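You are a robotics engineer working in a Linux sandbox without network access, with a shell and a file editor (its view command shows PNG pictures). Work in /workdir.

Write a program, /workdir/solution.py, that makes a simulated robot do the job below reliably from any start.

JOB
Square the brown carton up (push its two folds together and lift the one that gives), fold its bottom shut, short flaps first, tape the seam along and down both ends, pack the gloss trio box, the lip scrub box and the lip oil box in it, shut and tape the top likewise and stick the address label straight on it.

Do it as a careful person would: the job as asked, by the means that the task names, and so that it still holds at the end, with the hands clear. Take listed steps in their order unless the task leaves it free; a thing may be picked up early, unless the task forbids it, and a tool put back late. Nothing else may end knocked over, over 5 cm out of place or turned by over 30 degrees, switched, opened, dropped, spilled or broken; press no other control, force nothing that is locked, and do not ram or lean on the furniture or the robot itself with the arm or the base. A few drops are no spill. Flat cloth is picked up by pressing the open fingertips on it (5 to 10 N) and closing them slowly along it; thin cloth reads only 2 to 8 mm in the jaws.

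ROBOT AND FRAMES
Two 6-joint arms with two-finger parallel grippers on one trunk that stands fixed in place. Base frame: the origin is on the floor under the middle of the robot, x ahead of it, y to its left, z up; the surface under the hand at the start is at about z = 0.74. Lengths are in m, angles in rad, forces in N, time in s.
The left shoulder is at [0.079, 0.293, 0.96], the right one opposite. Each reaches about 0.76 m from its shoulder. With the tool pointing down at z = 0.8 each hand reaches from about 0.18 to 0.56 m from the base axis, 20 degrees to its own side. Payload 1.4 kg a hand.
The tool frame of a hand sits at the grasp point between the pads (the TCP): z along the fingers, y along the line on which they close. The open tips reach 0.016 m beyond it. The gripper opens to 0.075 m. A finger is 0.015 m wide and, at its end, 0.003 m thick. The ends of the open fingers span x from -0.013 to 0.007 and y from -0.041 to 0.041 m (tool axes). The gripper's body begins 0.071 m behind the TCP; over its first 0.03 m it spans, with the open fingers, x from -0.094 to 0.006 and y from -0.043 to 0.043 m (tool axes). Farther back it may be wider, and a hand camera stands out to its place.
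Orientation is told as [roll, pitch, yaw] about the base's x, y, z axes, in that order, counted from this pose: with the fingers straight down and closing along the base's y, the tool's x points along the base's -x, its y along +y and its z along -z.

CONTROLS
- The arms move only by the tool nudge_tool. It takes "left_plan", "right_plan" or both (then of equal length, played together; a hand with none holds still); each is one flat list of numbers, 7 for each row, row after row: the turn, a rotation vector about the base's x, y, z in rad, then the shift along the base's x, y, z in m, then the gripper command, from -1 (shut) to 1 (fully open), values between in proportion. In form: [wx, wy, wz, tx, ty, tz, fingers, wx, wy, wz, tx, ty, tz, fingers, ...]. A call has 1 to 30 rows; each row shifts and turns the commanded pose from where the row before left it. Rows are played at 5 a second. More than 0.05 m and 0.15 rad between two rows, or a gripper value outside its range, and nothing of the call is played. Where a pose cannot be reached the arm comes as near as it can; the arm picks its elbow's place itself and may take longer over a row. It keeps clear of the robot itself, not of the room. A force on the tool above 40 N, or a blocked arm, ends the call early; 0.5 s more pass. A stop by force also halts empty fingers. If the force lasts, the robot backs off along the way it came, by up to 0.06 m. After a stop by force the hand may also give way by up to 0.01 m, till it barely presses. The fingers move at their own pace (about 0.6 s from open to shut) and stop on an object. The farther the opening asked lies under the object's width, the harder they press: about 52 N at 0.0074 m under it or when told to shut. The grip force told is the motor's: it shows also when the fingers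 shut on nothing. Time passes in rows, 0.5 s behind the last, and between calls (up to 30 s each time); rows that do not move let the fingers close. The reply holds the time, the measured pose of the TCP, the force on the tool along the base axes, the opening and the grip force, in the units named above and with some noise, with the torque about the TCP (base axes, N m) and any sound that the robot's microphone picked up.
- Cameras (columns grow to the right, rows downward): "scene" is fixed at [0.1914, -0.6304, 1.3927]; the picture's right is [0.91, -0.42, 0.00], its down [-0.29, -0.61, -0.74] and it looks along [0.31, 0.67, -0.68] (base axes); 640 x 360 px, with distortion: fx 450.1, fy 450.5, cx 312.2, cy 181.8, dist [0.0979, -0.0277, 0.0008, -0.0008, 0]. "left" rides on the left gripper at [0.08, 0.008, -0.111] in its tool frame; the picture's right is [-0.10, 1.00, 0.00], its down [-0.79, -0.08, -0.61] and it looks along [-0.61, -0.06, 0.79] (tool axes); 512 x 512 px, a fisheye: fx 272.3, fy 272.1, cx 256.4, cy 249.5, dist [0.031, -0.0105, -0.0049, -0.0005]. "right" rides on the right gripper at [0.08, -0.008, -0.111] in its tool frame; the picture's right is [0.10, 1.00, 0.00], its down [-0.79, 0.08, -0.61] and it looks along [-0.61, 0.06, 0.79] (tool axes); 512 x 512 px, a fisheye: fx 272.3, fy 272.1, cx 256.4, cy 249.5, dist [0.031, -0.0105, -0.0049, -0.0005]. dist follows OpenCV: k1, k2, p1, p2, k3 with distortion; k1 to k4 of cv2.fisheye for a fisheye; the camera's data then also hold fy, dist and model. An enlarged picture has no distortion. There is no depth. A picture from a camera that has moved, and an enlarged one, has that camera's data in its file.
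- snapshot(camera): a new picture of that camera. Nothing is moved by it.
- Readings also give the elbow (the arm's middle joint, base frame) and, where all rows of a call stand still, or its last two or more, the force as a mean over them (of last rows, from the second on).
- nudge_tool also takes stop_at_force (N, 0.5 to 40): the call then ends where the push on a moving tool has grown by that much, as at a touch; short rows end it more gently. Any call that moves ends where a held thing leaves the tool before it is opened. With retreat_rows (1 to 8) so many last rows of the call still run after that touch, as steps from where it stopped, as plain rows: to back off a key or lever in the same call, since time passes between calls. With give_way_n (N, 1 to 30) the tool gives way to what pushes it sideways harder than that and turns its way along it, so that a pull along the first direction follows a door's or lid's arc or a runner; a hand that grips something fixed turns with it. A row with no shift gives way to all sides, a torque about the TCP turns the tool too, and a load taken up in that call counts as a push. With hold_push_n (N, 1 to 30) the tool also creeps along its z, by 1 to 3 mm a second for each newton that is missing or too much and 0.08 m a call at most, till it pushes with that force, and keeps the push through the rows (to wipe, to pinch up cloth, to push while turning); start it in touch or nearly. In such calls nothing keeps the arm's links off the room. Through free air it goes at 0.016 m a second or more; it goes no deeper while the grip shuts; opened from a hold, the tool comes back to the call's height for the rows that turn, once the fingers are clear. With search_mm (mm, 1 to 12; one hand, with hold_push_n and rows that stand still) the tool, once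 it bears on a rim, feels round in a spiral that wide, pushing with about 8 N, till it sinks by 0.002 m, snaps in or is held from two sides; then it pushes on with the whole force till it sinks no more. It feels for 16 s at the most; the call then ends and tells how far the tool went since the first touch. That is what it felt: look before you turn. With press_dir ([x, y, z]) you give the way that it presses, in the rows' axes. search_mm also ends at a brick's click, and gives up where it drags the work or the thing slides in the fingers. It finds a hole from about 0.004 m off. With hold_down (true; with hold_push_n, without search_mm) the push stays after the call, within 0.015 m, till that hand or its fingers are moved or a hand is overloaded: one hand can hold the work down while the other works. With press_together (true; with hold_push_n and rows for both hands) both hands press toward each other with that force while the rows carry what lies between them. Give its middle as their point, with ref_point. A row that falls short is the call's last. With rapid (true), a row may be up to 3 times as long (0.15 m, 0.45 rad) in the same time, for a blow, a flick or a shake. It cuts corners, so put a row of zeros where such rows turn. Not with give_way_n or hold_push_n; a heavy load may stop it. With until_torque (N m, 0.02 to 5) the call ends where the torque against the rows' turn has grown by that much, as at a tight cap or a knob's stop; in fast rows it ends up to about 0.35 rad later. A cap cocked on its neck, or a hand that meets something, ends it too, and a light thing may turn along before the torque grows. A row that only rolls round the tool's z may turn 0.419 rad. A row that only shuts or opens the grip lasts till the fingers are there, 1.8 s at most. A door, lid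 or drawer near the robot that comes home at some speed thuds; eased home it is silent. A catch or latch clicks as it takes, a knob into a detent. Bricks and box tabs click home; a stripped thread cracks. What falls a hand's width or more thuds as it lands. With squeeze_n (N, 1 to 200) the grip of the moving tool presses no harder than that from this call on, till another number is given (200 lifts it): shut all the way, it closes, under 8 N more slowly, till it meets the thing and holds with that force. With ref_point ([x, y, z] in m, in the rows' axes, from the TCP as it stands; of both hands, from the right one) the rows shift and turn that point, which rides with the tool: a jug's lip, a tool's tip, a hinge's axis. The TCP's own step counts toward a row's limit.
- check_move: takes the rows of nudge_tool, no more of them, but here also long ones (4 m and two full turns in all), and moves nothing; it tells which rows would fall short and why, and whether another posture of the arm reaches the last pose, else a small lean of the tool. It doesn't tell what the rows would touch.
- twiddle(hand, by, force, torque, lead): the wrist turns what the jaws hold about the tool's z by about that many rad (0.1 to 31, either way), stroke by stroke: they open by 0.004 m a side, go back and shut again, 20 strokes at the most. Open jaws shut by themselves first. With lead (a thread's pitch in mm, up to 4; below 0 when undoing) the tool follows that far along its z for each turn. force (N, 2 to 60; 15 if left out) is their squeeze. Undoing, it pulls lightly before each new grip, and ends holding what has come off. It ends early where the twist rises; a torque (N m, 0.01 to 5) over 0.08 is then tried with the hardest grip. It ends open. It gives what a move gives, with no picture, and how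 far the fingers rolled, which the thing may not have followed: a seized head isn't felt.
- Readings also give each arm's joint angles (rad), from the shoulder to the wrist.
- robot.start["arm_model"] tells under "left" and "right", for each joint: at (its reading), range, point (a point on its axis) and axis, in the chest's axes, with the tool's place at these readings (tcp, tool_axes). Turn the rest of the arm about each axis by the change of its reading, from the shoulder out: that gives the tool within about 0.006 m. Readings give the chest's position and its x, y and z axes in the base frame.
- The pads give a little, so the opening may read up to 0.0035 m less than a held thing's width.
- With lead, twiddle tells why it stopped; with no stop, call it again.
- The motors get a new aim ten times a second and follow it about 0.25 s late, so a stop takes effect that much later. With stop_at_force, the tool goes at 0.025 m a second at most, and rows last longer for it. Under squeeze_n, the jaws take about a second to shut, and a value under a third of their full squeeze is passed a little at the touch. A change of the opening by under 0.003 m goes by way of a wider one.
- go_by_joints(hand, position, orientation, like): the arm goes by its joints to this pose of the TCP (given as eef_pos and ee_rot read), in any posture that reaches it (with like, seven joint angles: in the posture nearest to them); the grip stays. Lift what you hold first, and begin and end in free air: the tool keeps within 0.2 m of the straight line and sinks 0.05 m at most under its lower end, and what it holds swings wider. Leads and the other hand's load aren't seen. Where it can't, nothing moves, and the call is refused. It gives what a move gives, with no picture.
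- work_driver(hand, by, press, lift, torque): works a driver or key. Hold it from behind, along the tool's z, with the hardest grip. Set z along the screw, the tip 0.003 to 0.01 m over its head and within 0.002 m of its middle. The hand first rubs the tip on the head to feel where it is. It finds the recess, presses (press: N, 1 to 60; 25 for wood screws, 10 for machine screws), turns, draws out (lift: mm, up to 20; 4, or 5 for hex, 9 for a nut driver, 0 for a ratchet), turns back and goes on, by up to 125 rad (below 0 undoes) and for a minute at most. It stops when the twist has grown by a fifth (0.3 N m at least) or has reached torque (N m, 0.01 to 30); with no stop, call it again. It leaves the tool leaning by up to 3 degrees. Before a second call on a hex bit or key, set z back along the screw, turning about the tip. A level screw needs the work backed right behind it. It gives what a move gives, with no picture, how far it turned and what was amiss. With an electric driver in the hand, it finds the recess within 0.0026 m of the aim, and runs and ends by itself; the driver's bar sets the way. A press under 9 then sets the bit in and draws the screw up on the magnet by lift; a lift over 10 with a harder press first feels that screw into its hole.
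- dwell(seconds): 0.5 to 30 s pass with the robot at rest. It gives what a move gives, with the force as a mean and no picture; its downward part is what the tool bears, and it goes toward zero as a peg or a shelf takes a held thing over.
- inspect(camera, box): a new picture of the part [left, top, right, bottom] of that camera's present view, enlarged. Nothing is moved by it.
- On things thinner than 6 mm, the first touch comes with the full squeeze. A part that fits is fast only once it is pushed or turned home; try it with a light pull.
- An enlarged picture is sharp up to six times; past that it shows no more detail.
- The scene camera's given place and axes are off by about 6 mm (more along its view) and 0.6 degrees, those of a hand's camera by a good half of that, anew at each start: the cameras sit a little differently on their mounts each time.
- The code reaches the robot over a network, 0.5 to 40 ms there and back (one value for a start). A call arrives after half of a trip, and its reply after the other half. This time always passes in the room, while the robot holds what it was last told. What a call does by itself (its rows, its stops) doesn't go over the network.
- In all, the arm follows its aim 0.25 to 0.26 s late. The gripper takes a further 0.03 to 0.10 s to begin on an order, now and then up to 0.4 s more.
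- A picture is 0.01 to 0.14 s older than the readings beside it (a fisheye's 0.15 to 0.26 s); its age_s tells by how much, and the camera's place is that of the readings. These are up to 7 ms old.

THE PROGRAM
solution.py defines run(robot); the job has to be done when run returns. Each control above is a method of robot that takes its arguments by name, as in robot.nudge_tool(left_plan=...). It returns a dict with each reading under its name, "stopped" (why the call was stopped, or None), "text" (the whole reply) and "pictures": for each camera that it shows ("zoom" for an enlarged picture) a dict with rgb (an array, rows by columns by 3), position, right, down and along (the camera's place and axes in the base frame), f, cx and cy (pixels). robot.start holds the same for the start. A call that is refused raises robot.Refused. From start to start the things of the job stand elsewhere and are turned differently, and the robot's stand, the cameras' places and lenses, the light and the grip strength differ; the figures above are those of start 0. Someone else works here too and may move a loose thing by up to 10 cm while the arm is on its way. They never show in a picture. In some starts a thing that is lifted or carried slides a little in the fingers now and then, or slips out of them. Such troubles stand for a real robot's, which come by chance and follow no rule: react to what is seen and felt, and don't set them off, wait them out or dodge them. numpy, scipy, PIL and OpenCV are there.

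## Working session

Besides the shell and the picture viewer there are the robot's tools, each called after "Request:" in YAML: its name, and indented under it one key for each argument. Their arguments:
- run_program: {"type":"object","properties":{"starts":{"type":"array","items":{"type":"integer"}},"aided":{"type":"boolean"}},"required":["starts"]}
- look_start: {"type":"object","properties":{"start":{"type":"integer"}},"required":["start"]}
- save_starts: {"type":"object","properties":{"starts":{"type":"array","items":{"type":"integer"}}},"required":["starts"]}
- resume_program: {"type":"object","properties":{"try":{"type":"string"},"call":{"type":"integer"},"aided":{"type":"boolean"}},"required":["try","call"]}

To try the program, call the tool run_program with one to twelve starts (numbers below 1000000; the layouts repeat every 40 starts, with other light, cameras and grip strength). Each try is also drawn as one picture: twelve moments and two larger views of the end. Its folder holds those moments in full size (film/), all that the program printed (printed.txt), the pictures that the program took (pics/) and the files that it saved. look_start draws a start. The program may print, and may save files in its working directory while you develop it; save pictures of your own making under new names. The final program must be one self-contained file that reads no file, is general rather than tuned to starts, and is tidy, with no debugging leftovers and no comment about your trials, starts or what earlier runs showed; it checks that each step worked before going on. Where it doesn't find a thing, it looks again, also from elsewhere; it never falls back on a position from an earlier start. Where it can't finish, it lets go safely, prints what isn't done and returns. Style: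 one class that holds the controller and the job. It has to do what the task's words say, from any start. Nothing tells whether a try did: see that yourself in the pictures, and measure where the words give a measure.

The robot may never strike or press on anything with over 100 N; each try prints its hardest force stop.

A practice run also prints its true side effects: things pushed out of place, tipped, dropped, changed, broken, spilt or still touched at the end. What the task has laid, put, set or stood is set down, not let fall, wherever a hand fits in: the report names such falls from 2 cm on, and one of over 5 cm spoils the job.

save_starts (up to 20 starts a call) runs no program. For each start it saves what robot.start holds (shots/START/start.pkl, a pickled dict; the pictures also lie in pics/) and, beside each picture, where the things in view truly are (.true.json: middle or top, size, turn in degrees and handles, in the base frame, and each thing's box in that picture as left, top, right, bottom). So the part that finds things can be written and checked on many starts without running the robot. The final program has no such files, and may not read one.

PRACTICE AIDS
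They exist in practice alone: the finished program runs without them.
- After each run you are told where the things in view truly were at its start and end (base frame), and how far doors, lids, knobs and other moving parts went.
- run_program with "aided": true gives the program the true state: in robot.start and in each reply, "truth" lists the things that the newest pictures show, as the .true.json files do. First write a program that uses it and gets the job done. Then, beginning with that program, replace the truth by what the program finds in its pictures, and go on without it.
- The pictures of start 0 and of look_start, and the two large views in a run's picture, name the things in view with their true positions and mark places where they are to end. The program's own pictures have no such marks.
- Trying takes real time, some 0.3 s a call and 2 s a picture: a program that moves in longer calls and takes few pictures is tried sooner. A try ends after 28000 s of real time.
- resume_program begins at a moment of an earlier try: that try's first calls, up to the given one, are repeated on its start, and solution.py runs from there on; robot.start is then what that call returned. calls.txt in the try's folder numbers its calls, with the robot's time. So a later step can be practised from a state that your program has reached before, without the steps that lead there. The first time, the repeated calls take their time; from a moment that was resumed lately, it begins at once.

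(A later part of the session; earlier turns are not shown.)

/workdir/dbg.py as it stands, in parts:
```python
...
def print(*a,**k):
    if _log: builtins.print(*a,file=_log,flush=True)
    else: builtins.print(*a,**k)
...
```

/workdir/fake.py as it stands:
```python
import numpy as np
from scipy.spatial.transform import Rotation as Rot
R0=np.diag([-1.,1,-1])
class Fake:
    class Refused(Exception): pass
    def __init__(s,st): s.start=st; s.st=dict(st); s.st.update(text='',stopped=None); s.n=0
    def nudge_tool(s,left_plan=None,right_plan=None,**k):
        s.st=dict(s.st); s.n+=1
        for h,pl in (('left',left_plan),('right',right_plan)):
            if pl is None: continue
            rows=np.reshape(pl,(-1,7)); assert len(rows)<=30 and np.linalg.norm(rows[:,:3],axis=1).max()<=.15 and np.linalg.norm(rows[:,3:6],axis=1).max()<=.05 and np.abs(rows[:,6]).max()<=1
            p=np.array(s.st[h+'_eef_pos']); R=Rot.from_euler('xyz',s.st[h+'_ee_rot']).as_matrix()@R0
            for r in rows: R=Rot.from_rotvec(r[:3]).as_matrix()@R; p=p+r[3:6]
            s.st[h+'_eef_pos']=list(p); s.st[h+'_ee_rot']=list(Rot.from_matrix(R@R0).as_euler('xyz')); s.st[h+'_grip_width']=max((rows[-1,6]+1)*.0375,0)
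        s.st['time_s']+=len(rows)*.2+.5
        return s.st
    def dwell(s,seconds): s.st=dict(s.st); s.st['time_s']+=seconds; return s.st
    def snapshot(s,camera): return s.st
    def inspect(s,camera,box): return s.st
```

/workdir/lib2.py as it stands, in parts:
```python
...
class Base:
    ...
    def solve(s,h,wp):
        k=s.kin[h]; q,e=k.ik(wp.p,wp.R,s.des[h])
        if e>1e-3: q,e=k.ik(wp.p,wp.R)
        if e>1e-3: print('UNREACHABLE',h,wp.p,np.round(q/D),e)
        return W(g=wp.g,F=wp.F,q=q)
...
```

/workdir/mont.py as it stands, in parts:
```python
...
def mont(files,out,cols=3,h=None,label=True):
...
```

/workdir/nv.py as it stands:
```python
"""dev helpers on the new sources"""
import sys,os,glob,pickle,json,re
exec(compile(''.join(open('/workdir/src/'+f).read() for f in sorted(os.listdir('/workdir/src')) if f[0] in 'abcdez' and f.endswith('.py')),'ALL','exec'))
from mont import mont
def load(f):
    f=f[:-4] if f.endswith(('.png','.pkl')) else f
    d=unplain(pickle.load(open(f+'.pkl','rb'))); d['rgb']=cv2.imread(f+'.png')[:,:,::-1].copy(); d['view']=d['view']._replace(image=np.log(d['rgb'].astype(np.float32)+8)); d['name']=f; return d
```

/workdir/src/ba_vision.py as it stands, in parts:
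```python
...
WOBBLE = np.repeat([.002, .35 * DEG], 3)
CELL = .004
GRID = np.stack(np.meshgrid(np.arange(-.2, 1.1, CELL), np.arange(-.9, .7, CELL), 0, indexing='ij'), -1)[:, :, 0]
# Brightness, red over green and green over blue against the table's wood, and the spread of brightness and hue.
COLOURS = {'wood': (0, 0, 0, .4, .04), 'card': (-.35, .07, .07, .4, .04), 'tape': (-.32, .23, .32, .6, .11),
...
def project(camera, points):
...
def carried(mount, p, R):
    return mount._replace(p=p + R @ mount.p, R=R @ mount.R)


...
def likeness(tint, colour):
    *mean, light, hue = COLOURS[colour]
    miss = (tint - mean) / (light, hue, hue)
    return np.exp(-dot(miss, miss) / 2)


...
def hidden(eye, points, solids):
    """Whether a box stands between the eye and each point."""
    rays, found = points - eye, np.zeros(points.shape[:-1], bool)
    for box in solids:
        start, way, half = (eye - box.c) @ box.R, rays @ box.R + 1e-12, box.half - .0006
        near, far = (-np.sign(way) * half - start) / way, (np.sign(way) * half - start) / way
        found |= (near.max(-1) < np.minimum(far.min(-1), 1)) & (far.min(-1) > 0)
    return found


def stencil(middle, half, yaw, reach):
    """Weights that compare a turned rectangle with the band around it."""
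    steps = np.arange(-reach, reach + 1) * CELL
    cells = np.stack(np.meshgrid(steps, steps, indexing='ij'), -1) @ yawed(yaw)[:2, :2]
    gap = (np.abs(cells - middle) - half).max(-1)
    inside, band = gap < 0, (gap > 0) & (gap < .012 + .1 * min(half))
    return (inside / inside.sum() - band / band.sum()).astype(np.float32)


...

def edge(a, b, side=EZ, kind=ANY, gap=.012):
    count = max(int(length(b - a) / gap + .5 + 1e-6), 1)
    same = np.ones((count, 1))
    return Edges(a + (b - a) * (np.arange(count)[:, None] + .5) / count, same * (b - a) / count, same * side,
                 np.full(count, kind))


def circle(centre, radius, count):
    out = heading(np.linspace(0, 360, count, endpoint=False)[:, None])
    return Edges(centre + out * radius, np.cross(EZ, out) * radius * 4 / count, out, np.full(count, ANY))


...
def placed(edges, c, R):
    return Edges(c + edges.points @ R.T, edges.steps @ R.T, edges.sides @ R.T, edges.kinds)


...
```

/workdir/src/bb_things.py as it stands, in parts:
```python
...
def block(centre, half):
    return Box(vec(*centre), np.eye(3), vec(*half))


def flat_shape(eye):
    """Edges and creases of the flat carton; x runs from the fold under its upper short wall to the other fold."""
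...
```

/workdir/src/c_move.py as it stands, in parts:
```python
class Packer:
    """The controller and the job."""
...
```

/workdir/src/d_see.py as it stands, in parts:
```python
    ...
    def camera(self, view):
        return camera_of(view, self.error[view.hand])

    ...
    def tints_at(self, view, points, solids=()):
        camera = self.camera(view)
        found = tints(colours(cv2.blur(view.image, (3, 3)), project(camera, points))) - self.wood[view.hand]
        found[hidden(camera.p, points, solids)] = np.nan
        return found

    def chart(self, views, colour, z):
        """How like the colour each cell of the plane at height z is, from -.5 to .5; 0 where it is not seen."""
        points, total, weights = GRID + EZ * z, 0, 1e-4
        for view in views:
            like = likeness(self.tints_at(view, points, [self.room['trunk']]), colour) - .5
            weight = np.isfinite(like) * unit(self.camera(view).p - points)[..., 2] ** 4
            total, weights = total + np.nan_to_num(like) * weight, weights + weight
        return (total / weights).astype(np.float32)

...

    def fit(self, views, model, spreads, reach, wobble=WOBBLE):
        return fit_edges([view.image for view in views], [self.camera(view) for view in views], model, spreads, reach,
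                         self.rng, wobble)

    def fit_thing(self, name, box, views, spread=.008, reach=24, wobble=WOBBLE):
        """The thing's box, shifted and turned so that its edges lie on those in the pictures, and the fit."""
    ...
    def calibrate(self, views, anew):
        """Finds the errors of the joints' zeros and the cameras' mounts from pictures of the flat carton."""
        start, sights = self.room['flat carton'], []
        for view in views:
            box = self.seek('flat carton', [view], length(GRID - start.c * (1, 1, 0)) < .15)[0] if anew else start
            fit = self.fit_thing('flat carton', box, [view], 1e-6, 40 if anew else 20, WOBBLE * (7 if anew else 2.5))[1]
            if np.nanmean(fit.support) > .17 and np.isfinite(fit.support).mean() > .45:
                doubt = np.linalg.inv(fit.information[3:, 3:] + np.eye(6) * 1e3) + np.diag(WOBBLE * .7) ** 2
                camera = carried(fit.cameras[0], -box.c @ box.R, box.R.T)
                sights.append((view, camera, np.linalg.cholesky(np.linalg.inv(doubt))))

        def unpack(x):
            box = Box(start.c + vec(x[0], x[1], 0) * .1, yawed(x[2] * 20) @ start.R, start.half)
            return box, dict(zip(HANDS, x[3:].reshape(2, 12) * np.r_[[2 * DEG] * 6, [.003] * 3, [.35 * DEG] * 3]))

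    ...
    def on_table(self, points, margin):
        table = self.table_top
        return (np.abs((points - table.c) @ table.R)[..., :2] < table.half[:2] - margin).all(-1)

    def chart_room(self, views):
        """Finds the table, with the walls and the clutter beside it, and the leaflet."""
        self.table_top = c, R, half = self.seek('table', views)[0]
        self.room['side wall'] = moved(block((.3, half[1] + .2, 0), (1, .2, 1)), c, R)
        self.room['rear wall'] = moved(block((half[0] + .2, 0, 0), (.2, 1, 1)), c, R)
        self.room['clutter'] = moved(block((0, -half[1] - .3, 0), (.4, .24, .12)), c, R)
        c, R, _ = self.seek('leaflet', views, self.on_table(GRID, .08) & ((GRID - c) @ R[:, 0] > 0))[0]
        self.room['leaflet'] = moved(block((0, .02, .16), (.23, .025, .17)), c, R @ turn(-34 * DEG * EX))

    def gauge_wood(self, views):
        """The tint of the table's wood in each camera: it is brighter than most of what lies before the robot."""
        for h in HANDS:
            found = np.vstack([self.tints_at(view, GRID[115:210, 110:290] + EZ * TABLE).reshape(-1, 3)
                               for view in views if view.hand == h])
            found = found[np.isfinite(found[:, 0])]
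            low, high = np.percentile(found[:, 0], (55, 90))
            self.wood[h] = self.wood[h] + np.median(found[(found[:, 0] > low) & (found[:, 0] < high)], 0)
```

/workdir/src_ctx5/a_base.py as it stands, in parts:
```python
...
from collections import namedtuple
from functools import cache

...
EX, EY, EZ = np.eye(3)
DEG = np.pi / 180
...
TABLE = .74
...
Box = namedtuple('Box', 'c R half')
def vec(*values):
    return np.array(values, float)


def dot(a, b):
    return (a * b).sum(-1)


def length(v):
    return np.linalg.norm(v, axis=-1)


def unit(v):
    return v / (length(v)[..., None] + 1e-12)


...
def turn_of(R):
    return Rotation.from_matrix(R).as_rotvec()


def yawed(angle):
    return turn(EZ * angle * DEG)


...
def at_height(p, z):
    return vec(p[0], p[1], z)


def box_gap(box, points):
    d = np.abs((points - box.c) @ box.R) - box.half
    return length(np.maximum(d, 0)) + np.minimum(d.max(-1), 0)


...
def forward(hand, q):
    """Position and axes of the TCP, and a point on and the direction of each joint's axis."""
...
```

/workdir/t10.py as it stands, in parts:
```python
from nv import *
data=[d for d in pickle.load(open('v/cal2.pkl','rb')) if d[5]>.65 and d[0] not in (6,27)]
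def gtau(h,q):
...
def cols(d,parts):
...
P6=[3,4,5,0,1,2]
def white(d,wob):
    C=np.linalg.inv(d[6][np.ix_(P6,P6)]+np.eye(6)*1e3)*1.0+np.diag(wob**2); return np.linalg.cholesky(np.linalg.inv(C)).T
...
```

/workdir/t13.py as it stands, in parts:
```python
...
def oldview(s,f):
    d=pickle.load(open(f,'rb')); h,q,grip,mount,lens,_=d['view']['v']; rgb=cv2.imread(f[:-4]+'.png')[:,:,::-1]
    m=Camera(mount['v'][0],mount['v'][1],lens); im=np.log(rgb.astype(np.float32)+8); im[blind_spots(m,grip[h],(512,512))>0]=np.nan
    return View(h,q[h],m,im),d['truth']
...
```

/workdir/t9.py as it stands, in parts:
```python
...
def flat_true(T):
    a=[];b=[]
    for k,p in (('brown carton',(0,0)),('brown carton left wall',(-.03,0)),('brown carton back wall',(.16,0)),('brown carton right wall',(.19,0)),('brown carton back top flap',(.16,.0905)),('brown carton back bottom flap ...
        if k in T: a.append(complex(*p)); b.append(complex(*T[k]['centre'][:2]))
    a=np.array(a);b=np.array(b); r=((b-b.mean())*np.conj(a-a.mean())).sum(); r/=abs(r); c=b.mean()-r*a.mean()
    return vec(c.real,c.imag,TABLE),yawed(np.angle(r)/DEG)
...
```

View /workdir/v/m.png

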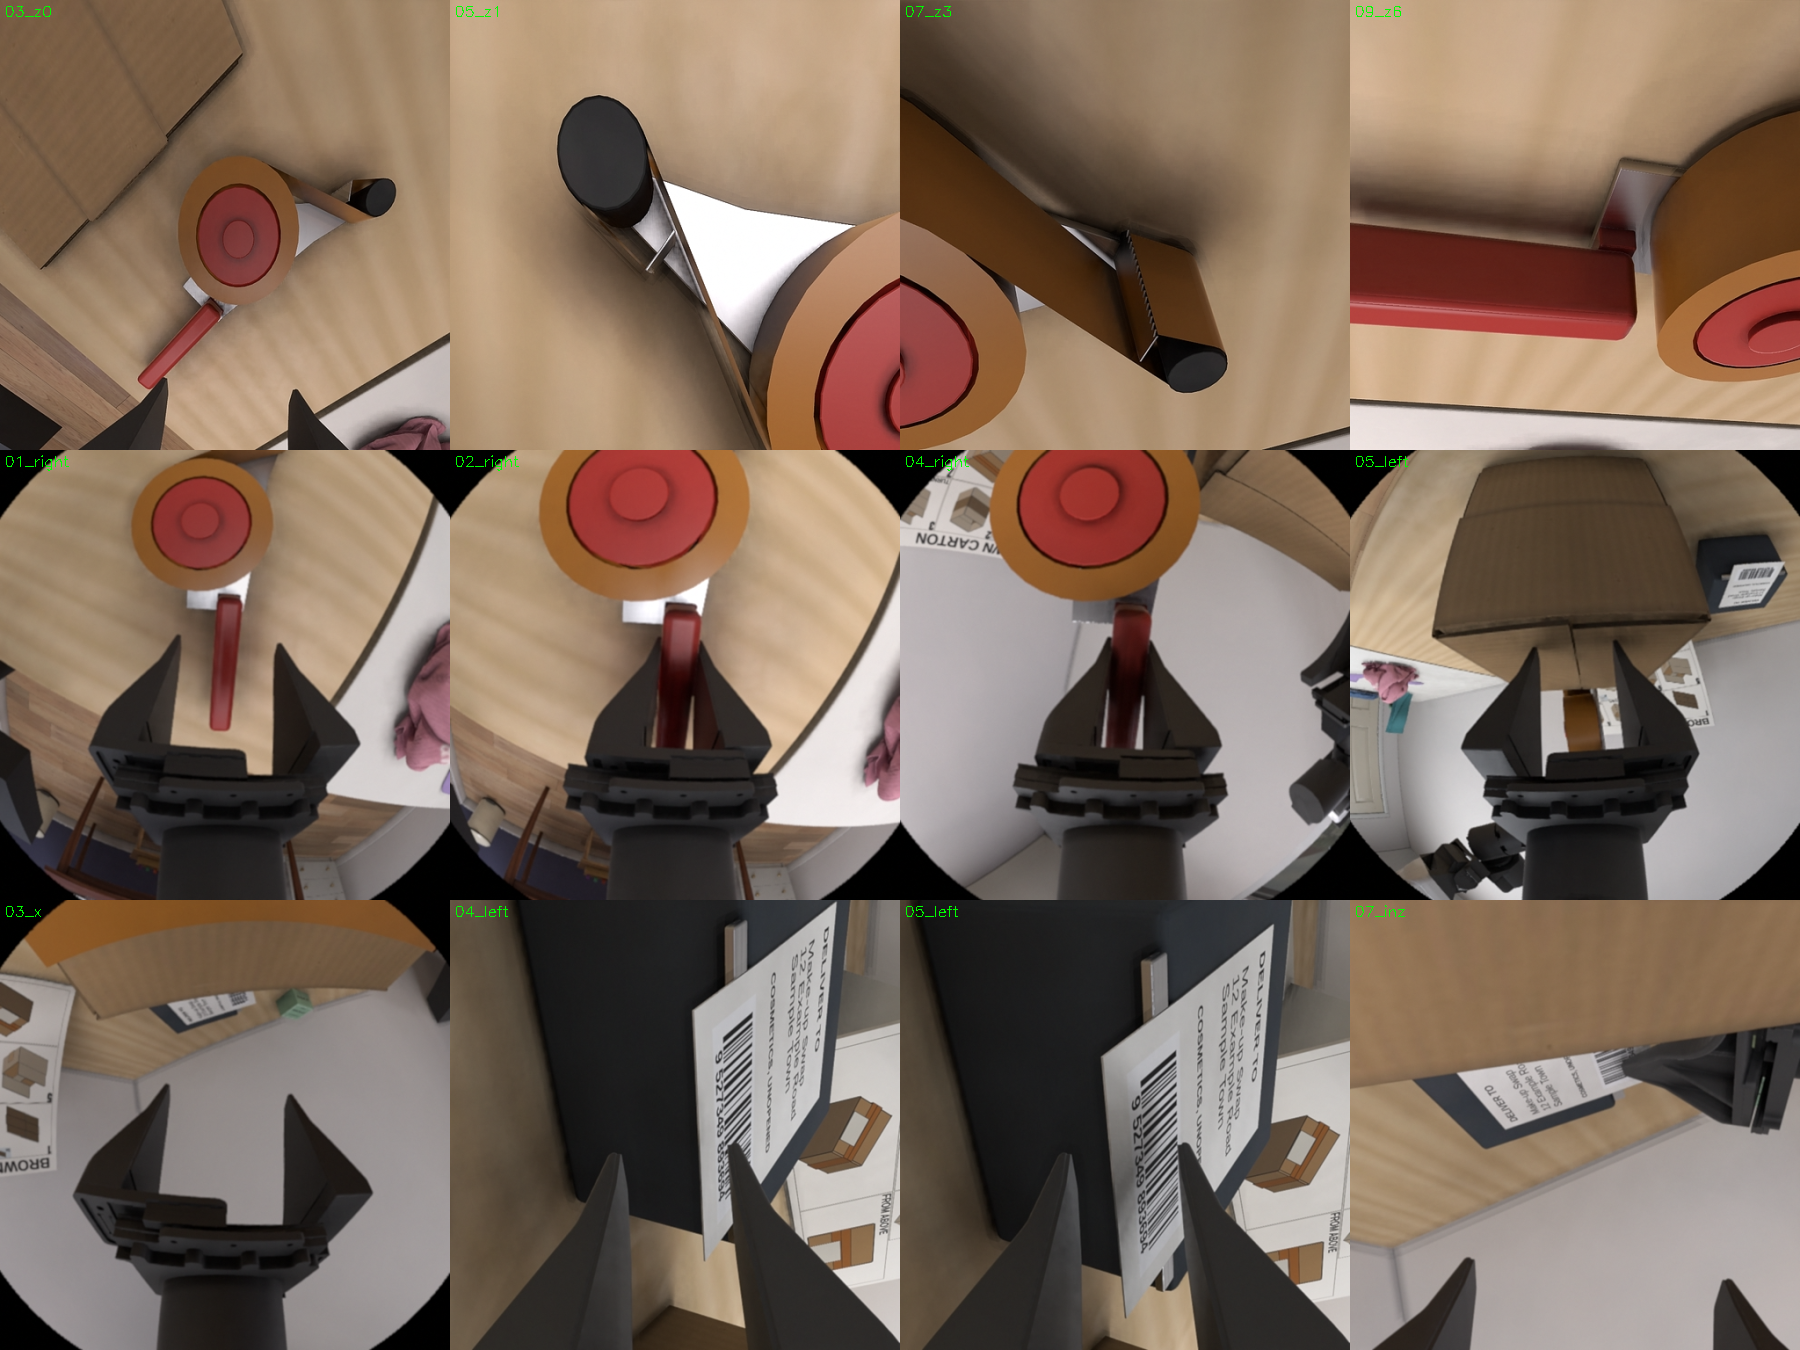

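```bash
cd /workdir; python3 - <<'E'
p='/workdir/src/d_see.py'; s=open(p).read()
a=s.index("    def chart(self"); b=s.index("    def fit(self")
s=s[:a]+'''    def chart(self, views, colour, points):
        """How like the colour each point is, from -.5 to .5; 0 where it is not seen."""
        total, weights = 0, 1e-4
        for view in views:
            like = likeness(self.tints_at(view, points, [self.room['trunk']]), colour) - .5
            weight = np.isfinite(like) * unit(self.camera(view).p - points)[..., 2] ** 4
            total, weights = total + np.nan_to_num(like) * weight, weights + weight
        return (total / weights).astype(np.float32)

    def seek(self, name, views, near=vec(.45, -.15), within=.7):
        """Where the thing's colours are best seen, and how well."""
        thing = THINGS[name]
        cell, z = .0035 + .015 * min(thing.half[:2]), TABLE + thing.half[2]
        points = square_grid(int((within + thing.half.max()) / cell), cell) + at_height(near, z)
        allowed = length(points - at_height(near, z)) < within
        if self.table_top and name != 'table':
            allowed &= self.on_table(points, 0)
        charts = [self.chart(views, colour, points + EZ * middle[2]) for colour, middle, _ in thing.marks]
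        score, index, yaw = best_match(charts, cell, thing.marks, thing.yaws, allowed)
        return Box(points.reshape(-1, 3)[index], yawed(yaw), thing.half), score

'''+s[b:]
s=s.replace("[view], length(GRID - start.c * (1, 1, 0)) < .15)[0]","[view], start.c, .12)[0]")
s=s.replace("self.on_table(GRID, .08) & ((GRID - c) @ R[:, 0] > 0))[0]","c + R[:, 0] * .22, .2)[0]")
s=s.replace("self.tints_at(view, GRID[115:210, 110:290] + EZ * TABLE)","self.tints_at(view, square_grid(30, .01) * (.7, 1.2, 0) + (.45, -.12, TABLE))")
s=s.replace("np.r_[[2 * DEG] * 6, [.003] * 3, [.35 * DEG] * 3]","ERROR_SPREADS")
open(p,'w').write(s)
p='/workdir/src/ba_vision.py'; s=open(p).read()
a=s.index("def stencil"); b=s.index("def edge(a")
s=s[:a]+'''def square_grid(reach, cell):
    steps = np.arange(-reach, reach + 1) * cell
    return np.stack(np.meshgrid(steps, steps, 0, indexing='ij'), -1)[:, :, 0]


def best_match(charts, cell, marks, yaws, allowed):
    """Score, cell and yaw at which the marks, coloured rectangles, stand out best in their charts."""
    best = (-9, 0, 0)
    for yaw in yaws:
        score = allowed - 1.
        for chart, (_, middle, half) in zip(charts, marks):
            around = square_grid(int((length(np.abs(middle[:2]) + half) * 1.1 + .02) / cell), cell) @ yawed(yaw) - middle
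            gap = np.maximum(np.abs(around[..., 0]) - half[0], np.abs(around[..., 1]) - half[1])
            inside, band = gap < 0, (gap > 0) & (gap < .012 + .1 * min(half))
            weights = (inside / inside.sum() - band / band.sum()) / len(marks)
            score = score + cv2.filter2D(chart, -1, weights.astype(np.float32), borderType=cv2.BORDER_CONSTANT)
        best = max(best, (score.max(), score.argmax(), yaw))
    return best


'''+s[b:]
s=s.replace("""CELL = .004
GRID = np.stack(np.meshgrid(np.arange(-.2, 1.1, CELL), np.arange(-.9, .7, CELL), 0, indexing='ij'), -1)[:, :, 0]
""","""ERROR_SPREADS = np.r_[vec(.7, 1.5, 1.5, 2.5, 2, 2) * DEG, .003, .003, .004, [.35 * DEG] * 3]
""")
s=s.replace("""        found |= (near.max(-1) < np.minimum(far.min(-1), 1)) & (far.min(-1) > 0)""","""        enter, leave = reduce(np.maximum, near.T).T, reduce(np.minimum, far.T).T
        found |= (enter < np.minimum(leave, 1)) & (leave > 0)""")
open(p,'w').write(s)
p='/workdir/src/a_base.py'; s=open(p).read()
s=s.replace("import cache","import cache, reduce").replace("return (a * b).sum(-1)","return np.einsum('...i,...i', a, b)").replace("return np.linalg.norm(v, axis=-1)","return np.sqrt(dot(v, v))")
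s=s.replace("""    return length(np.maximum(d, 0)) + np.minimum(d.max(-1), 0)""","""    return length(np.maximum(d, 0)) + np.minimum(reduce(np.maximum, d.T).T, 0)""")
open(p,'w').write(s)
E
cat > t14.py <<'E'
exec(open('t13.py').read().split('ims=[]')[0])
ims=[]
for n in map(int,sys.argv[1:]):
    s=Packer(Fake(pickle.load(open(f'shots/{n}/start.pkl','rb')))); fs=sorted(glob.glob(f'runs/043_start{n}/0*.pkl'))
    V=[oldview(s,f)[0] for f in fs]; T=oldview(s,fs[-1])[1]; c,R=flat_true(T); c=c+R[:,0]*.08; t0=time.time()
    s.gauge_wood(V[:10]); start,sc=s.seek('flat carton',V[:10]); o=''
    for f,view in zip(fs[10:],V[10:]):
        box,sc=s.seek('flat carton',[view],start.c,.12); fit=s.fit_thing('flat carton',box,[view],1e-6,40,WOBBLE*7)[1]
        o+=f" {view.hand[0]}{sc:.2f}/{np.nanmean(fit.support):.2f}/{np.isfinite(fit.support).mean():.1f}"
        im=cv2.imread(f[:-4]+'.png'); E=placed(flat_shape((s.camera(view).p-box.c)@box.R)[0],box.c,box.R)
        for cam,col in ((s.camera(view),(0,0,255)),(fit.cameras[0],(0,255,0))):
            for q in project(cam,E.points): cv2.circle(im,tuple(np.round(q*16).astype(int)),18,col,-1,cv2.LINE_AA,4)
        ims.append(im[:330])
    print(n,o,round(time.time()-t0,1))
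mont(ims[-12:],'v/m.png',4,260)
E
python3 t14.py 1 3 21 29 33 39 16
```

```text
1  r0.57/0.23/0.8 r0.61/0.29/0.9 r0.64/0.30/1.0 r0.59/0.36/0.9 r0.55/0.37/1.0 r0.61/0.31/0.9 l0.41/0.33/0.9 l0.41/0.35/0.9 l0.38/0.31/0.9 l0.42/0.34/0.9 l0.34/0.24/0.9 l0.38/0.30/0.9 6.9
3  r0.63/0.31/0.9 r0.54/0.33/0.8 r0.58/0.36/0.9 r0.49/0.38/0.9 r0.46/0.23/0.9 r0.49/0.32/0.9 l0.57/0.31/0.9 l0.56/0.40/0.9 l0.41/0.33/0.7 l0.55/0.37/0.9 l0.56/0.32/0.9 l0.59/0.34/0.9 6.7
21  r0.31/0.22/0.8 r0.56/0.33/0.9 r0.49/0.41/0.9 r0.57/0.36/1.0 r0.47/0.42/0.9 r0.39/0.27/0.7 l0.55/0.36/0.9 l0.50/0.32/0.9 l0.52/0.39/0.9 l0.38/0.32/0.8 l0.66/0.42/0.9 l0.58/0.30/0.9 6.6
29  r0.41/0.22/0.7 r0.53/0.29/0.9 r0.52/0.33/0.9 r0.63/0.31/0.9 r0.66/0.23/0.9 r0.55/0.28/0.8 l0.45/0.32/0.9 l0.39/0.33/0.9 l0.42/0.33/0.7 l0.52/0.34/1.0 l0.48/0.26/0.9 l0.48/0.33/0.9 6.1
33  r0.49/0.17/0.9 r0.44/0.17/0.9 r0.54/0.29/0.9 r0.65/0.29/0.9 r0.56/0.34/0.9 r0.63/0.30/0.9 l0.38/0.40/0.9 l0.51/0.34/0.9 l0.57/0.34/1.0 l0.58/0.33/0.9 l0.60/0.31/0.9 l0.54/0.28/0.9 6.2
39  r0.40/0.26/0.6 r0.64/0.39/0.9 r0.64/0.37/0.9 r0.61/0.39/1.0 r0.63/0.39/0.9 r0.58/0.31/0.9 l0.69/0.37/0.9 l0.62/0.37/0.9 l0.50/0.34/0.7 l0.65/0.36/0.9 l0.59/0.36/0.9 l0.57/0.36/0.9 6.8
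16  r0.39/0.24/0.8 r0.55/0.36/0.9 r0.60/0.44/0.9 r0.63/0.23/0.9 r0.49/0.43/0.9 r0.58/0.34/0.9 l0.41/0.38/0.9 l0.42/0.40/0.9 l0.29/0.30/0.8 l0.52/0.36/0.9 l0.50/0.39/0.9 l0.47/0.24/0.9 6.8
```

View /workdir/v/m.png

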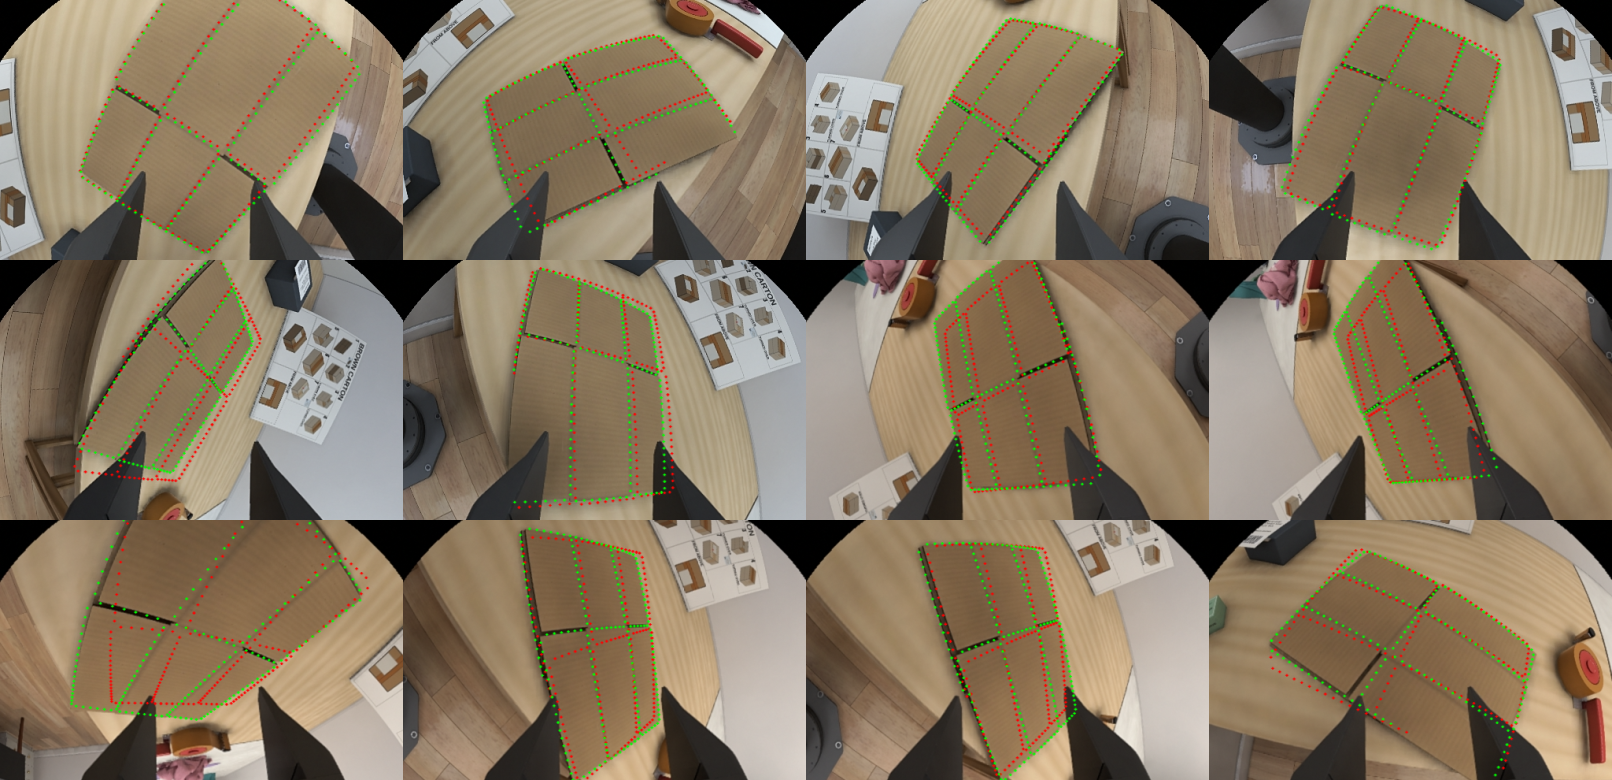

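```bash
cd /workdir; cat > t15.py <<'E'
exec(open('t13.py').read().split('ims=[]')[0])
out=[]
for n in (1,3,16,21,29,33,39):
    s=Packer(Fake(pickle.load(open(f'shots/{n}/start.pkl','rb')))); fs=sorted(glob.glob(f'runs/043_start{n}/0*.pkl'))
    V=[oldview(s,f)[0] for f in fs]; T=oldview(s,fs[-1])[1]; c,R=flat_true(T); c=c+R[:,0]*.08+EZ*.007
    s.gauge_wood(V[:10])
    for f,view in zip(fs,V):
        box,sc=s.seek('flat carton',[view],c,.12); F=[s.fit_thing('flat carton',box,[view],1e-6,40,WOBBLE*7)[1] for _ in range(3)]; fit=max(F,key=lambda f:np.nanmean(f.support))
        if np.nanmean(fit.support)<.2 or np.isfinite(fit.support).mean()<.6: continue
        cam=carried(carried(fit.cameras[0],-box.c@box.R,box.R.T),c,R); nom=s.camera(view); p=forward(view.hand,view.q)[0]
        dR=cam.R@nom.R.T; y=np.r_[turn_of(dR),cam.p+dR@(p-nom.p)-p]
        G=np.block([[0*dR,nom.R],[nom.R,np.cross(nom.R.T,p-nom.p).T]]); Gi=np.linalg.inv(G)
        out.append((n,view.hand,view.q,y,np.nanmean(fit.support),1,Gi.T@fit.information[3:,3:]@Gi,pickle.load(open(f,'rb'))['side'],f))
pickle.dump(out,open('v/cal2.pkl','wb')); print(len(out))
E
python3 t15.py; python3 t10.py qm qmb qmg qms qmd qmk qmc qmbg qmbk qmbc qmbs; cat > t16.py <<'E'
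from t10 import *
for run in (16,3):
  for h in HANDS:
    L=[d for d in data if d[0]==run and d[1]==h]; W=[white(d,wob) for d in L]; s=cols(L[0],'qm')[1]
    X=np.array([cols(d,'qm')[0]*s for d in L]); Y=np.array([d[3][P6] for d in L]); M=np.vstack([w@x for w,x in zip(W,X)]); y=np.concatenate([w@y for w,y in zip(W,Y)])
    x=np.linalg.solve(M.T@M+np.eye(12),M.T@y); print(run,h,I(x[:6]*s[:6]/DEG*10),I(x[6:9]*s[6:9]*1e3))
    for d,a,b,w in zip(L,X,Y,W): print('   q',I(d[2]/DEG),' y',I(b[:3]*1e3),I(b[3:]/DEG*10),' res',I((b-a@x)[:3]*1e3),I((b-a@x)[3:]/DEG*10),round(length(w@(b-a@x)),1))
E
python3 t16.py
```

```text
126
fit sd [0.2536 0.3103 0.1724 1.1348 1.2209 1.3638]
qm loo mad mm [6.4 6.2 5.6] deg [1.16 0.95 0.82] rms [63.4 68.6 18.7]
[ 0.84  6.59  7.72  3.29  1.02  4.03 13.26 10.33 22.57  1.34  2.17  0.51] [-0.28  2.21 -2.87  0.41 -0.03  1.13 -0.91 -3.63 -5.38 -0.08  0.83  0.22]
qmb loo mad mm [4.7 5.4 5.1] deg [0.8  0.81 0.78] rms [64.6 70.9 15.9]
    mean [ 0.59 -0.91  0.27 -1.37  0.41  0.03] sd [1.77 1.45 1.29 3.55 2.11 0.14]
qmg loo mad mm [5.7 7.1 5.1] deg [1.11 0.96 0.72] rms [63.  67.9 16.4]
    mean [ 0.   -1.37 -2.19  2.31  1.05  0.56] sd [0.   3.94 5.19 9.35 3.71 2.09]
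qms loo mad mm [6.2 6.5 5.6] deg [1.18 0.87 0.86] rms [62.9 68.3 16.6]
    mean [ 0.    0.37 -0.16  1.06  0.43  1.06] sd [0.   0.82 0.41 3.81 1.4  3.84]
qmd loo mad mm [6.6 7.6 6.8] deg [1.02 1.03 0.73] rms [63.6 70.4 23.4]
    mean [ 0.59 -0.11 -0.39 -1.13 -0.16 -0.17] sd [1.92 1.01 1.29 1.77 1.15 2.76]
qmk loo mad mm [5.9 5.4 5.4] deg [0.86 1.2  0.87] rms [66.7 71.8 19. ]
    mean [-3.17 -1.09 -0.61 -1.41 -1.45  0.09] sd [5.92 4.03 3.76 6.03 1.91 2.22]
qmc loo mad mm [5.4 5.9 5.6] deg [0.87 1.11 0.78] rms [65.8 70.4 18.9]
    mean [-2.55  0.2   0.03  0.71  1.29 -1.08 -2.43 -1.16  0.32 -0.38  0.24 -0.75] sd [10.08  1.54  2.81  3.76  1.91  6.2   4.15  3.64  4.35  3.16  1.61  5.05]
qmbg loo mad mm [4.7 4.7 5.4] deg [0.82 0.82 0.8 ] rms [63.9 70.5 16.5]
    mean [ 0.49 -0.91  0.16 -1.53  0.77  0.05  0.    0.63 -1.31  2.19  0.89  1.  ] sd [1.2  1.47 1.07 4.15 4.37 0.12 0.   1.42 6.57 8.61 6.28 1.96]
qmbk loo mad mm [5.2 4.6 4.5] deg [0.73 0.97 0.8 ] rms [68.7 72.7 17.9]
    mean [ 0.38 -0.58  0.28 -1.76  0.18 -0.12 -2.34  0.15 -0.83 -1.8  -1.6  -0.71] sd [1.09 1.04 1.11 5.36 4.43 0.29 5.27 0.93 2.91 6.39 3.84 1.83]
qmbc loo mad mm [4.6 4.6 4.5] deg [0.71 0.94 0.72] rms [68.  71.8 17.5]
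    mean [ 0.37 -0.55  0.27 -1.72  0.33  0.03 -2.15 -0.04  0.39  0.76  1.3  -0.93 -1.79 -0.03  0.4  -0.87  0.17 -1.61] sd [1.08 0.97 1.02 4.86 3.52 0.44 9.03 0.74 2.31 3.59 3.5  5.16 3.92 1.12 4.01 3.94 1.12 4.56]
qmbs loo mad mm [5.1 4.8 4.7] deg [0.82 0.78 0.76] rms [63.7 70.7 15.4]
    mean [ 0.55 -0.92  0.31 -1.59  0.51  0.04  0.    0.49  0.1   0.95  0.13  1.91] sd [1.33 1.54 1.12 4.25 3.83 0.12 0.   0.91 0.24 3.55 2.68 3.73]
16 left -1,251,-280,41,-5,126 31,-22,-84
   q -18,16,91,71,89,-18  y 505,-373,-28 64,-12,-978  res 442,-330,-87 31,-54,-836 321.3
   q 10,-13,107,64,92,2  y -19,-23,-3 47,23,-31  res -60,-25,-100 -24,-28,92 34.3
   q -27,34,100,9,125,-90  y 7,-1,-16 44,-24,-33  res -48,11,-34 14,48,85 57.2
   q -31,23,117,-6,116,-84  y 7,1,-16 51,-18,-28  res -39,27,-44 -4,48,87 60.1
   q -75,60,51,47,42,36  y 7,6,4 79,-15,-42  res 56,17,46 -60,20,24 57.7
   q -74,43,81,26,47,49  y 8,6,0 81,-19,-38  res 39,36,21 -50,33,31 44.7
   q -73,62,53,43,46,91  y 6,29,-3 36,-25,-80  res 29,50,13 -78,20,16 36.6
16 right -2,-6,19,-40,-2,7 3,2,-5
   q 41,11,84,84,91,40  y 2,15,-1 20,-22,-14  res -4,6,1 -3,0,-5 4.1
   q 45,-13,107,64,89,0  y -1,10,4 24,-18,-16  res -4,4,4 -3,-1,-9 4.4
   q 30,6,100,78,90,0  y 1,10,-2 19,-30,-11  res -3,4,2 -1,-6,-1 3.9
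   q -20,2,102,75,90,0  y 5,-5,-7 -3,-33,-3  res -2,-6,-5 2,-2,7 4.3
   q -10,-13,107,64,90,-1  y 3,-5,-1 4,-33,-5  res -3,-7,0 1,-1,1 4.8
   q 26,44,62,73,104,-68  y 7,1,-4 17,-6,-11  res 3,0,-4 -1,15,-2 4.4
   q 53,45,79,72,137,-68  y -3,1,-6 28,-18,-17  res -1,1,-4 1,-3,-7 3.5
   q 57,39,87,69,139,-28  y -4,2,-4 29,-14,-11  res -1,1,1 -2,-1,-4 1.7
   q -21,37,77,70,56,72  y 2,-5,-5 -6,-28,-2  res -6,-1,-6 5,-3,9 6.3
   q -1,-38,158,14,78,74  y 0,-1,13 7,-33,-7  res -2,-2,7 2,-2,1 4.9
   q -27,4,149,0,47,91  y 1,-6,4 -7,-31,-4  res 1,-3,-3 3,-8,6 3.6
3 left -5,-10,11,-6,4,18 -5,-1,4
   q -45,-13,107,64,90,0  y 3,-15,-10 -15,-42,-8  res 4,-9,-6 -15,-47,20 18.5
   q 10,-13,107,65,90,2  y -281,-241,-15 0,36,247  res -285,-236,-11 5,32,275 92.2
   q -32,49,58,51,125,-105  y -1,-1,-14 -14,-40,-16  res 2,4,-13 4,-22,2 12.4
   q -34,33,108,-5,123,-77  y 1,-5,-3 -3,-40,-3  res 3,0,-5 9,-24,22 11.9
   q -48,69,29,48,99,-31  y 0,-9,-1 -9,-35,-5  res 2,0,-4 -4,-34,26 14.5
   q -74,31,110,-5,58,81  y -7,-8,-2 -13,-24,-9  res -2,-4,0 -29,-18,1 12.7
   q -77,43,73,36,52,92  y -5,-7,-6 -22,-20,-12  res 0,-5,-2 -37,-13,0 14.5
   q -77,41,79,33,52,92  y -7,-4,-13 -2,-19,-14  res -2,-3,-10 -17,-11,-2 8.5
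3 right 3,-7,-72,65,-3,-28 -36,13,15
   q 25,5,98,76,89,25  y 6,-3,-3 -41,4,-7  res -15,-12,-11 -16,-63,-46 23.0
   q 45,-13,107,64,90,0  y 6,-7,-8 -37,-3,-20  res -6,-30,-27 38,-19,-44 27.3
   q 30,6,99,78,90,-1  y 6,-1,-1 -38,-3,-4  res -9,-20,-8 19,-44,-44 21.8
   q -20,3,102,75,91,-1  y 2,7,2 -19,27,-6  res -23,8,-6 -11,-44,-44 18.4
   q -10,-13,107,64,90,-1  y -3,7,-2 -20,24,-20  res -29,3,-21 11,-47,-43 21.9
   q 59,27,107,64,139,-25  y 10,-2,3 -28,-22,3  res -10,-20,6 47,6,0 18.1
   q 32,46,68,75,120,-12  y 7,3,2 -42,-8,-1  res -14,-8,-3 30,-38,-6 13.3
   q 59,34,97,72,138,-9  y 10,-1,2 -31,-19,7  res -12,-17,2 47,-8,17 18.6
   q -52,26,115,58,37,3  y 5,11,0 6,43,9  res -38,25,-9 0,42,-83 43.9
   q -24,-51,160,31,63,56  y 105,-251,34 -32,15,882  res 72,-237,11 -44,-16,798 242.5
   q -51,12,135,41,37,102  y 8,8,-8 4,37,5  res -12,18,-2 -28,128,-21 48.4
```

```bash
cd /workdir; sed -i 's/if d\[5\]>.65 and d\[0\] not in (6,27)\]/if d[5]>.65 and length(d[3][3:])<.04 and d[4]>.22]/' t10.py; python3 t10.py qm qmb qmg qms qmd qmk qmc qmbg qmbk qmbc qmbs | cut -c1-220; python3 t16.py
```

```text
fit sd [0.248  0.3049 0.1712 1.1208 1.1667 1.3366]
qm loo mad mm [4.3 4.9 3.4] deg [0.49 0.47 0.54] rms [4.9 5.9 4.6]
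[0.57 0.78 1.52 2.6  1.22 1.84 2.68 3.01 4.64 0.32 0.3  0.16] [-0.12  0.36  0.08 -0.76 -0.11  1.51 -0.09 -0.18  1.3  -0.12 -0.23  0.09]
qmb loo mad mm [3.4 3.2 3.3] deg [0.42 0.49 0.43] rms [4.2 5.2 3.9]
    mean [ 0.04  0.13 -0.05 -0.15 -0.09 -0.03] sd [0.31 0.19 0.08 0.48 0.46 0.04]
qmg loo mad mm [3.8 4.5 3.3] deg [0.56 0.5  0.52] rms [4.6 5.9 4.7]
    mean [ 0.    0.28 -0.26  0.54 -0.08 -0.03] sd [0.   0.85 0.69 0.52 0.57 0.16]
qms loo mad mm [4.  4.7 3.5] deg [0.62 0.59 0.52] rms [4.7 5.9 4.6]
    mean [ 0.    0.08  0.    0.06 -0.03 -0.02] sd [0.   0.14 0.1  0.2  0.22 0.27]
qmd loo mad mm [3.9 3.9 3.8] deg [0.65 0.52 0.45] rms [4.7 5.9 5. ]
    mean [-0.18  0.02  0.   -0.22 -0.14 -0.2 ] sd [0.2  0.31 0.22 0.12 0.2  0.15]
qmk loo mad mm [3.5 4.  3.7] deg [0.57 0.67 0.55] rms [4.6 5.6 4.6]
    mean [-0.15  0.05  0.06 -0.31  0.09 -0.16] sd [0.44 0.63 0.52 0.31 0.4  0.25]
qmc loo mad mm [3.4 3.9 3.3] deg [0.62 0.55 0.49] rms [4.7 5.6 4.6]
    mean [-0.04  0.1  -0.03  0.24 -0.07 -0.09 -0.15  0.15  0.14 -0.12  0.06 -0.14] sd [0.28 0.55 0.49 0.3  0.37 0.35 0.43 0.44 0.58 0.24 0.3  0.31]
qmbg loo mad mm [2.6 3.3 2.8] deg [0.49 0.46 0.41] rms [4.1 5.2 4. ]
    mean [ 0.04  0.14 -0.03 -0.09 -0.1  -0.03  0.    0.31 -0.16  0.52  0.08 -0.03] sd [0.28 0.18 0.09 0.46 0.5  0.04 0.   0.59 0.32 0.4  0.44 0.14]
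qmbk loo mad mm [2.8 3.5 2.8] deg [0.47 0.55 0.41] rms [4.2 5.2 4.2]
    mean [ 0.01  0.14 -0.07 -0.05 -0.05 -0.03 -0.19  0.06  0.04 -0.31  0.   -0.13] sd [0.26 0.15 0.11 0.4  0.52 0.04 0.27 0.41 0.4  0.19 0.24 0.23]
qmbc loo mad mm [2.8 3.3 3. ] deg [0.5  0.5  0.38] rms [4.2 5.2 4.1]
    mean [ 0.01  0.14 -0.07 -0.08 -0.05 -0.02 -0.13  0.06  0.    0.21  0.02 -0.11 -0.16  0.12  0.12 -0.16  0.05 -0.12] sd [0.26 0.16 0.1  0.43 0.51 0.04 0.28 0.4  0.35 0.24 0.18 0.35 0.22 0.3  0.53 0.19 0.2  0.26]
qmbs loo mad mm [3.1 3.3 3.3] deg [0.4  0.5  0.43] rms [4.2 5.2 3.9]
    mean [ 0.03  0.13 -0.02 -0.07 -0.12 -0.03  0.    0.07  0.    0.07  0.04 -0.04] sd [0.3  0.19 0.08 0.4  0.58 0.04 0.   0.08 0.05 0.2  0.23 0.23]
16 left 2,12,-28,47,-15,60 0,-3,6
   q 10,-13,107,64,92,2  y -19,-23,-3 47,23,-31  res -12,-29,-3 7,-11,19 7.3
   q -27,34,100,9,125,-90  y 7,-1,-16 44,-24,-33  res 3,0,-4 0,-2,0 3.7
   q -31,23,117,-6,116,-84  y 7,1,-16 51,-18,-28  res 0,1,-4 -2,4,0 3.1
   q -75,60,51,47,42,36  y 7,6,4 79,-15,-42  res -1,-1,2 -2,1,-6 3.0
   q -74,43,81,26,47,49  y 8,6,0 81,-19,-38  res -1,3,0 3,1,-2 2.4
   q -73,62,53,43,46,91  y 6,29,-3 36,-25,-80  res -1,25,-2 -41,-17,-38 8.1
16 right -2,-6,19,-40,-2,7 3,2,-5
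   q 41,11,84,84,91,40  y 2,15,-1 20,-22,-14  res -4,6,1 -3,0,-5 4.1
   q 45,-13,107,64,89,0  y -1,10,4 24,-18,-16  res -4,4,4 -3,-1,-9 4.4
   q 30,6,100,78,90,0  y 1,10,-2 19,-30,-11  res -3,4,2 -1,-6,-1 3.9
   q -20,2,102,75,90,0  y 5,-5,-7 -3,-33,-3  res -2,-6,-5 2,-2,7 4.3
   q -10,-13,107,64,90,-1  y 3,-5,-1 4,-33,-5  res -3,-7,0 1,-1,1 4.8
   q 26,44,62,73,104,-68  y 7,1,-4 17,-6,-11  res 3,0,-4 -1,15,-2 4.4
   q 53,45,79,72,137,-68  y -3,1,-6 28,-18,-17  res -1,1,-4 1,-3,-7 3.5
   q 57,39,87,69,139,-28  y -4,2,-4 29,-14,-11  res -1,1,1 -2,-1,-4 1.7
   q -21,37,77,70,56,72  y 2,-5,-5 -6,-28,-2  res -6,-1,-6 5,-3,9 6.3
   q -1,-38,158,14,78,74  y 0,-1,13 7,-33,-7  res -2,-2,7 2,-2,1 4.9
   q -27,4,149,0,47,91  y 1,-6,4 -7,-31,-4  res 1,-3,-3 3,-8,6 3.6
3 left -7,-3,22,-43,-9,13 -3,-1,2
   q -45,-13,107,64,90,0  y 3,-15,-10 -15,-42,-8  res -7,-5,-4 -5,-13,8 4.1
   q -32,49,58,51,125,-105  y -1,-1,-14 -14,-40,-16  res -4,5,-5 -11,-5,-3 5.8
   q -34,33,108,-5,123,-77  y 1,-5,-3 -3,-40,-3  res 0,-2,0 1,-4,3 2.2
   q -48,69,29,48,99,-31  y 0,-9,-1 -9,-35,-5  res -6,3,2 2,-4,7 5.1
   q -74,31,110,-5,58,81  y -7,-8,-2 -13,-24,-9  res -2,-4,-1 0,-8,3 3.1
   q -77,43,73,36,52,92  y -5,-7,-6 -22,-20,-12  res 0,0,-1 -8,-8,2 3.8
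   q -77,41,79,33,52,92  y -7,-4,-13 -2,-19,-14  res -2,2,-8 11,-6,0 6.7
3 right 8,5,-22,33,27,15 -5,2,10
   q 25,5,98,76,89,25  y 6,-3,-3 -41,4,-7  res 6,0,1 -6,-5,0 5.1
   q 45,-13,107,64,90,0  y 6,-7,-8 -37,-3,-20  res 4,-7,-6 -6,-2,-3 7.5
   q 30,6,99,78,90,-1  y 6,-1,-1 -38,-3,-4  res 6,1,1 -1,-6,0 5.7
   q -20,3,102,75,91,-1  y 2,7,2 -19,27,-6  res 3,9,4 2,-2,0 7.1
   q -10,-13,107,64,90,-1  y -3,7,-2 -20,24,-20  res -4,8,-1 -2,-1,-4 5.1
   q 59,27,107,64,139,-25  y 10,-2,3 -28,-22,3  res 2,-3,-1 -5,4,-4 3.8
   q 32,46,68,75,120,-12  y 7,3,2 -42,-8,-1  res 4,6,1 -8,-1,0 5.5
   q 59,34,97,72,138,-9  y 10,-1,2 -31,-19,7  res 2,-1,-2 -7,5,-1 3.7
   q -52,26,115,58,37,3  y 5,11,0 6,43,9  res -2,6,4 0,1,-6 5.0
   q -51,12,135,41,37,102  y 8,8,-8 4,37,5  res 2,4,4 -4,3,1 3.8
```

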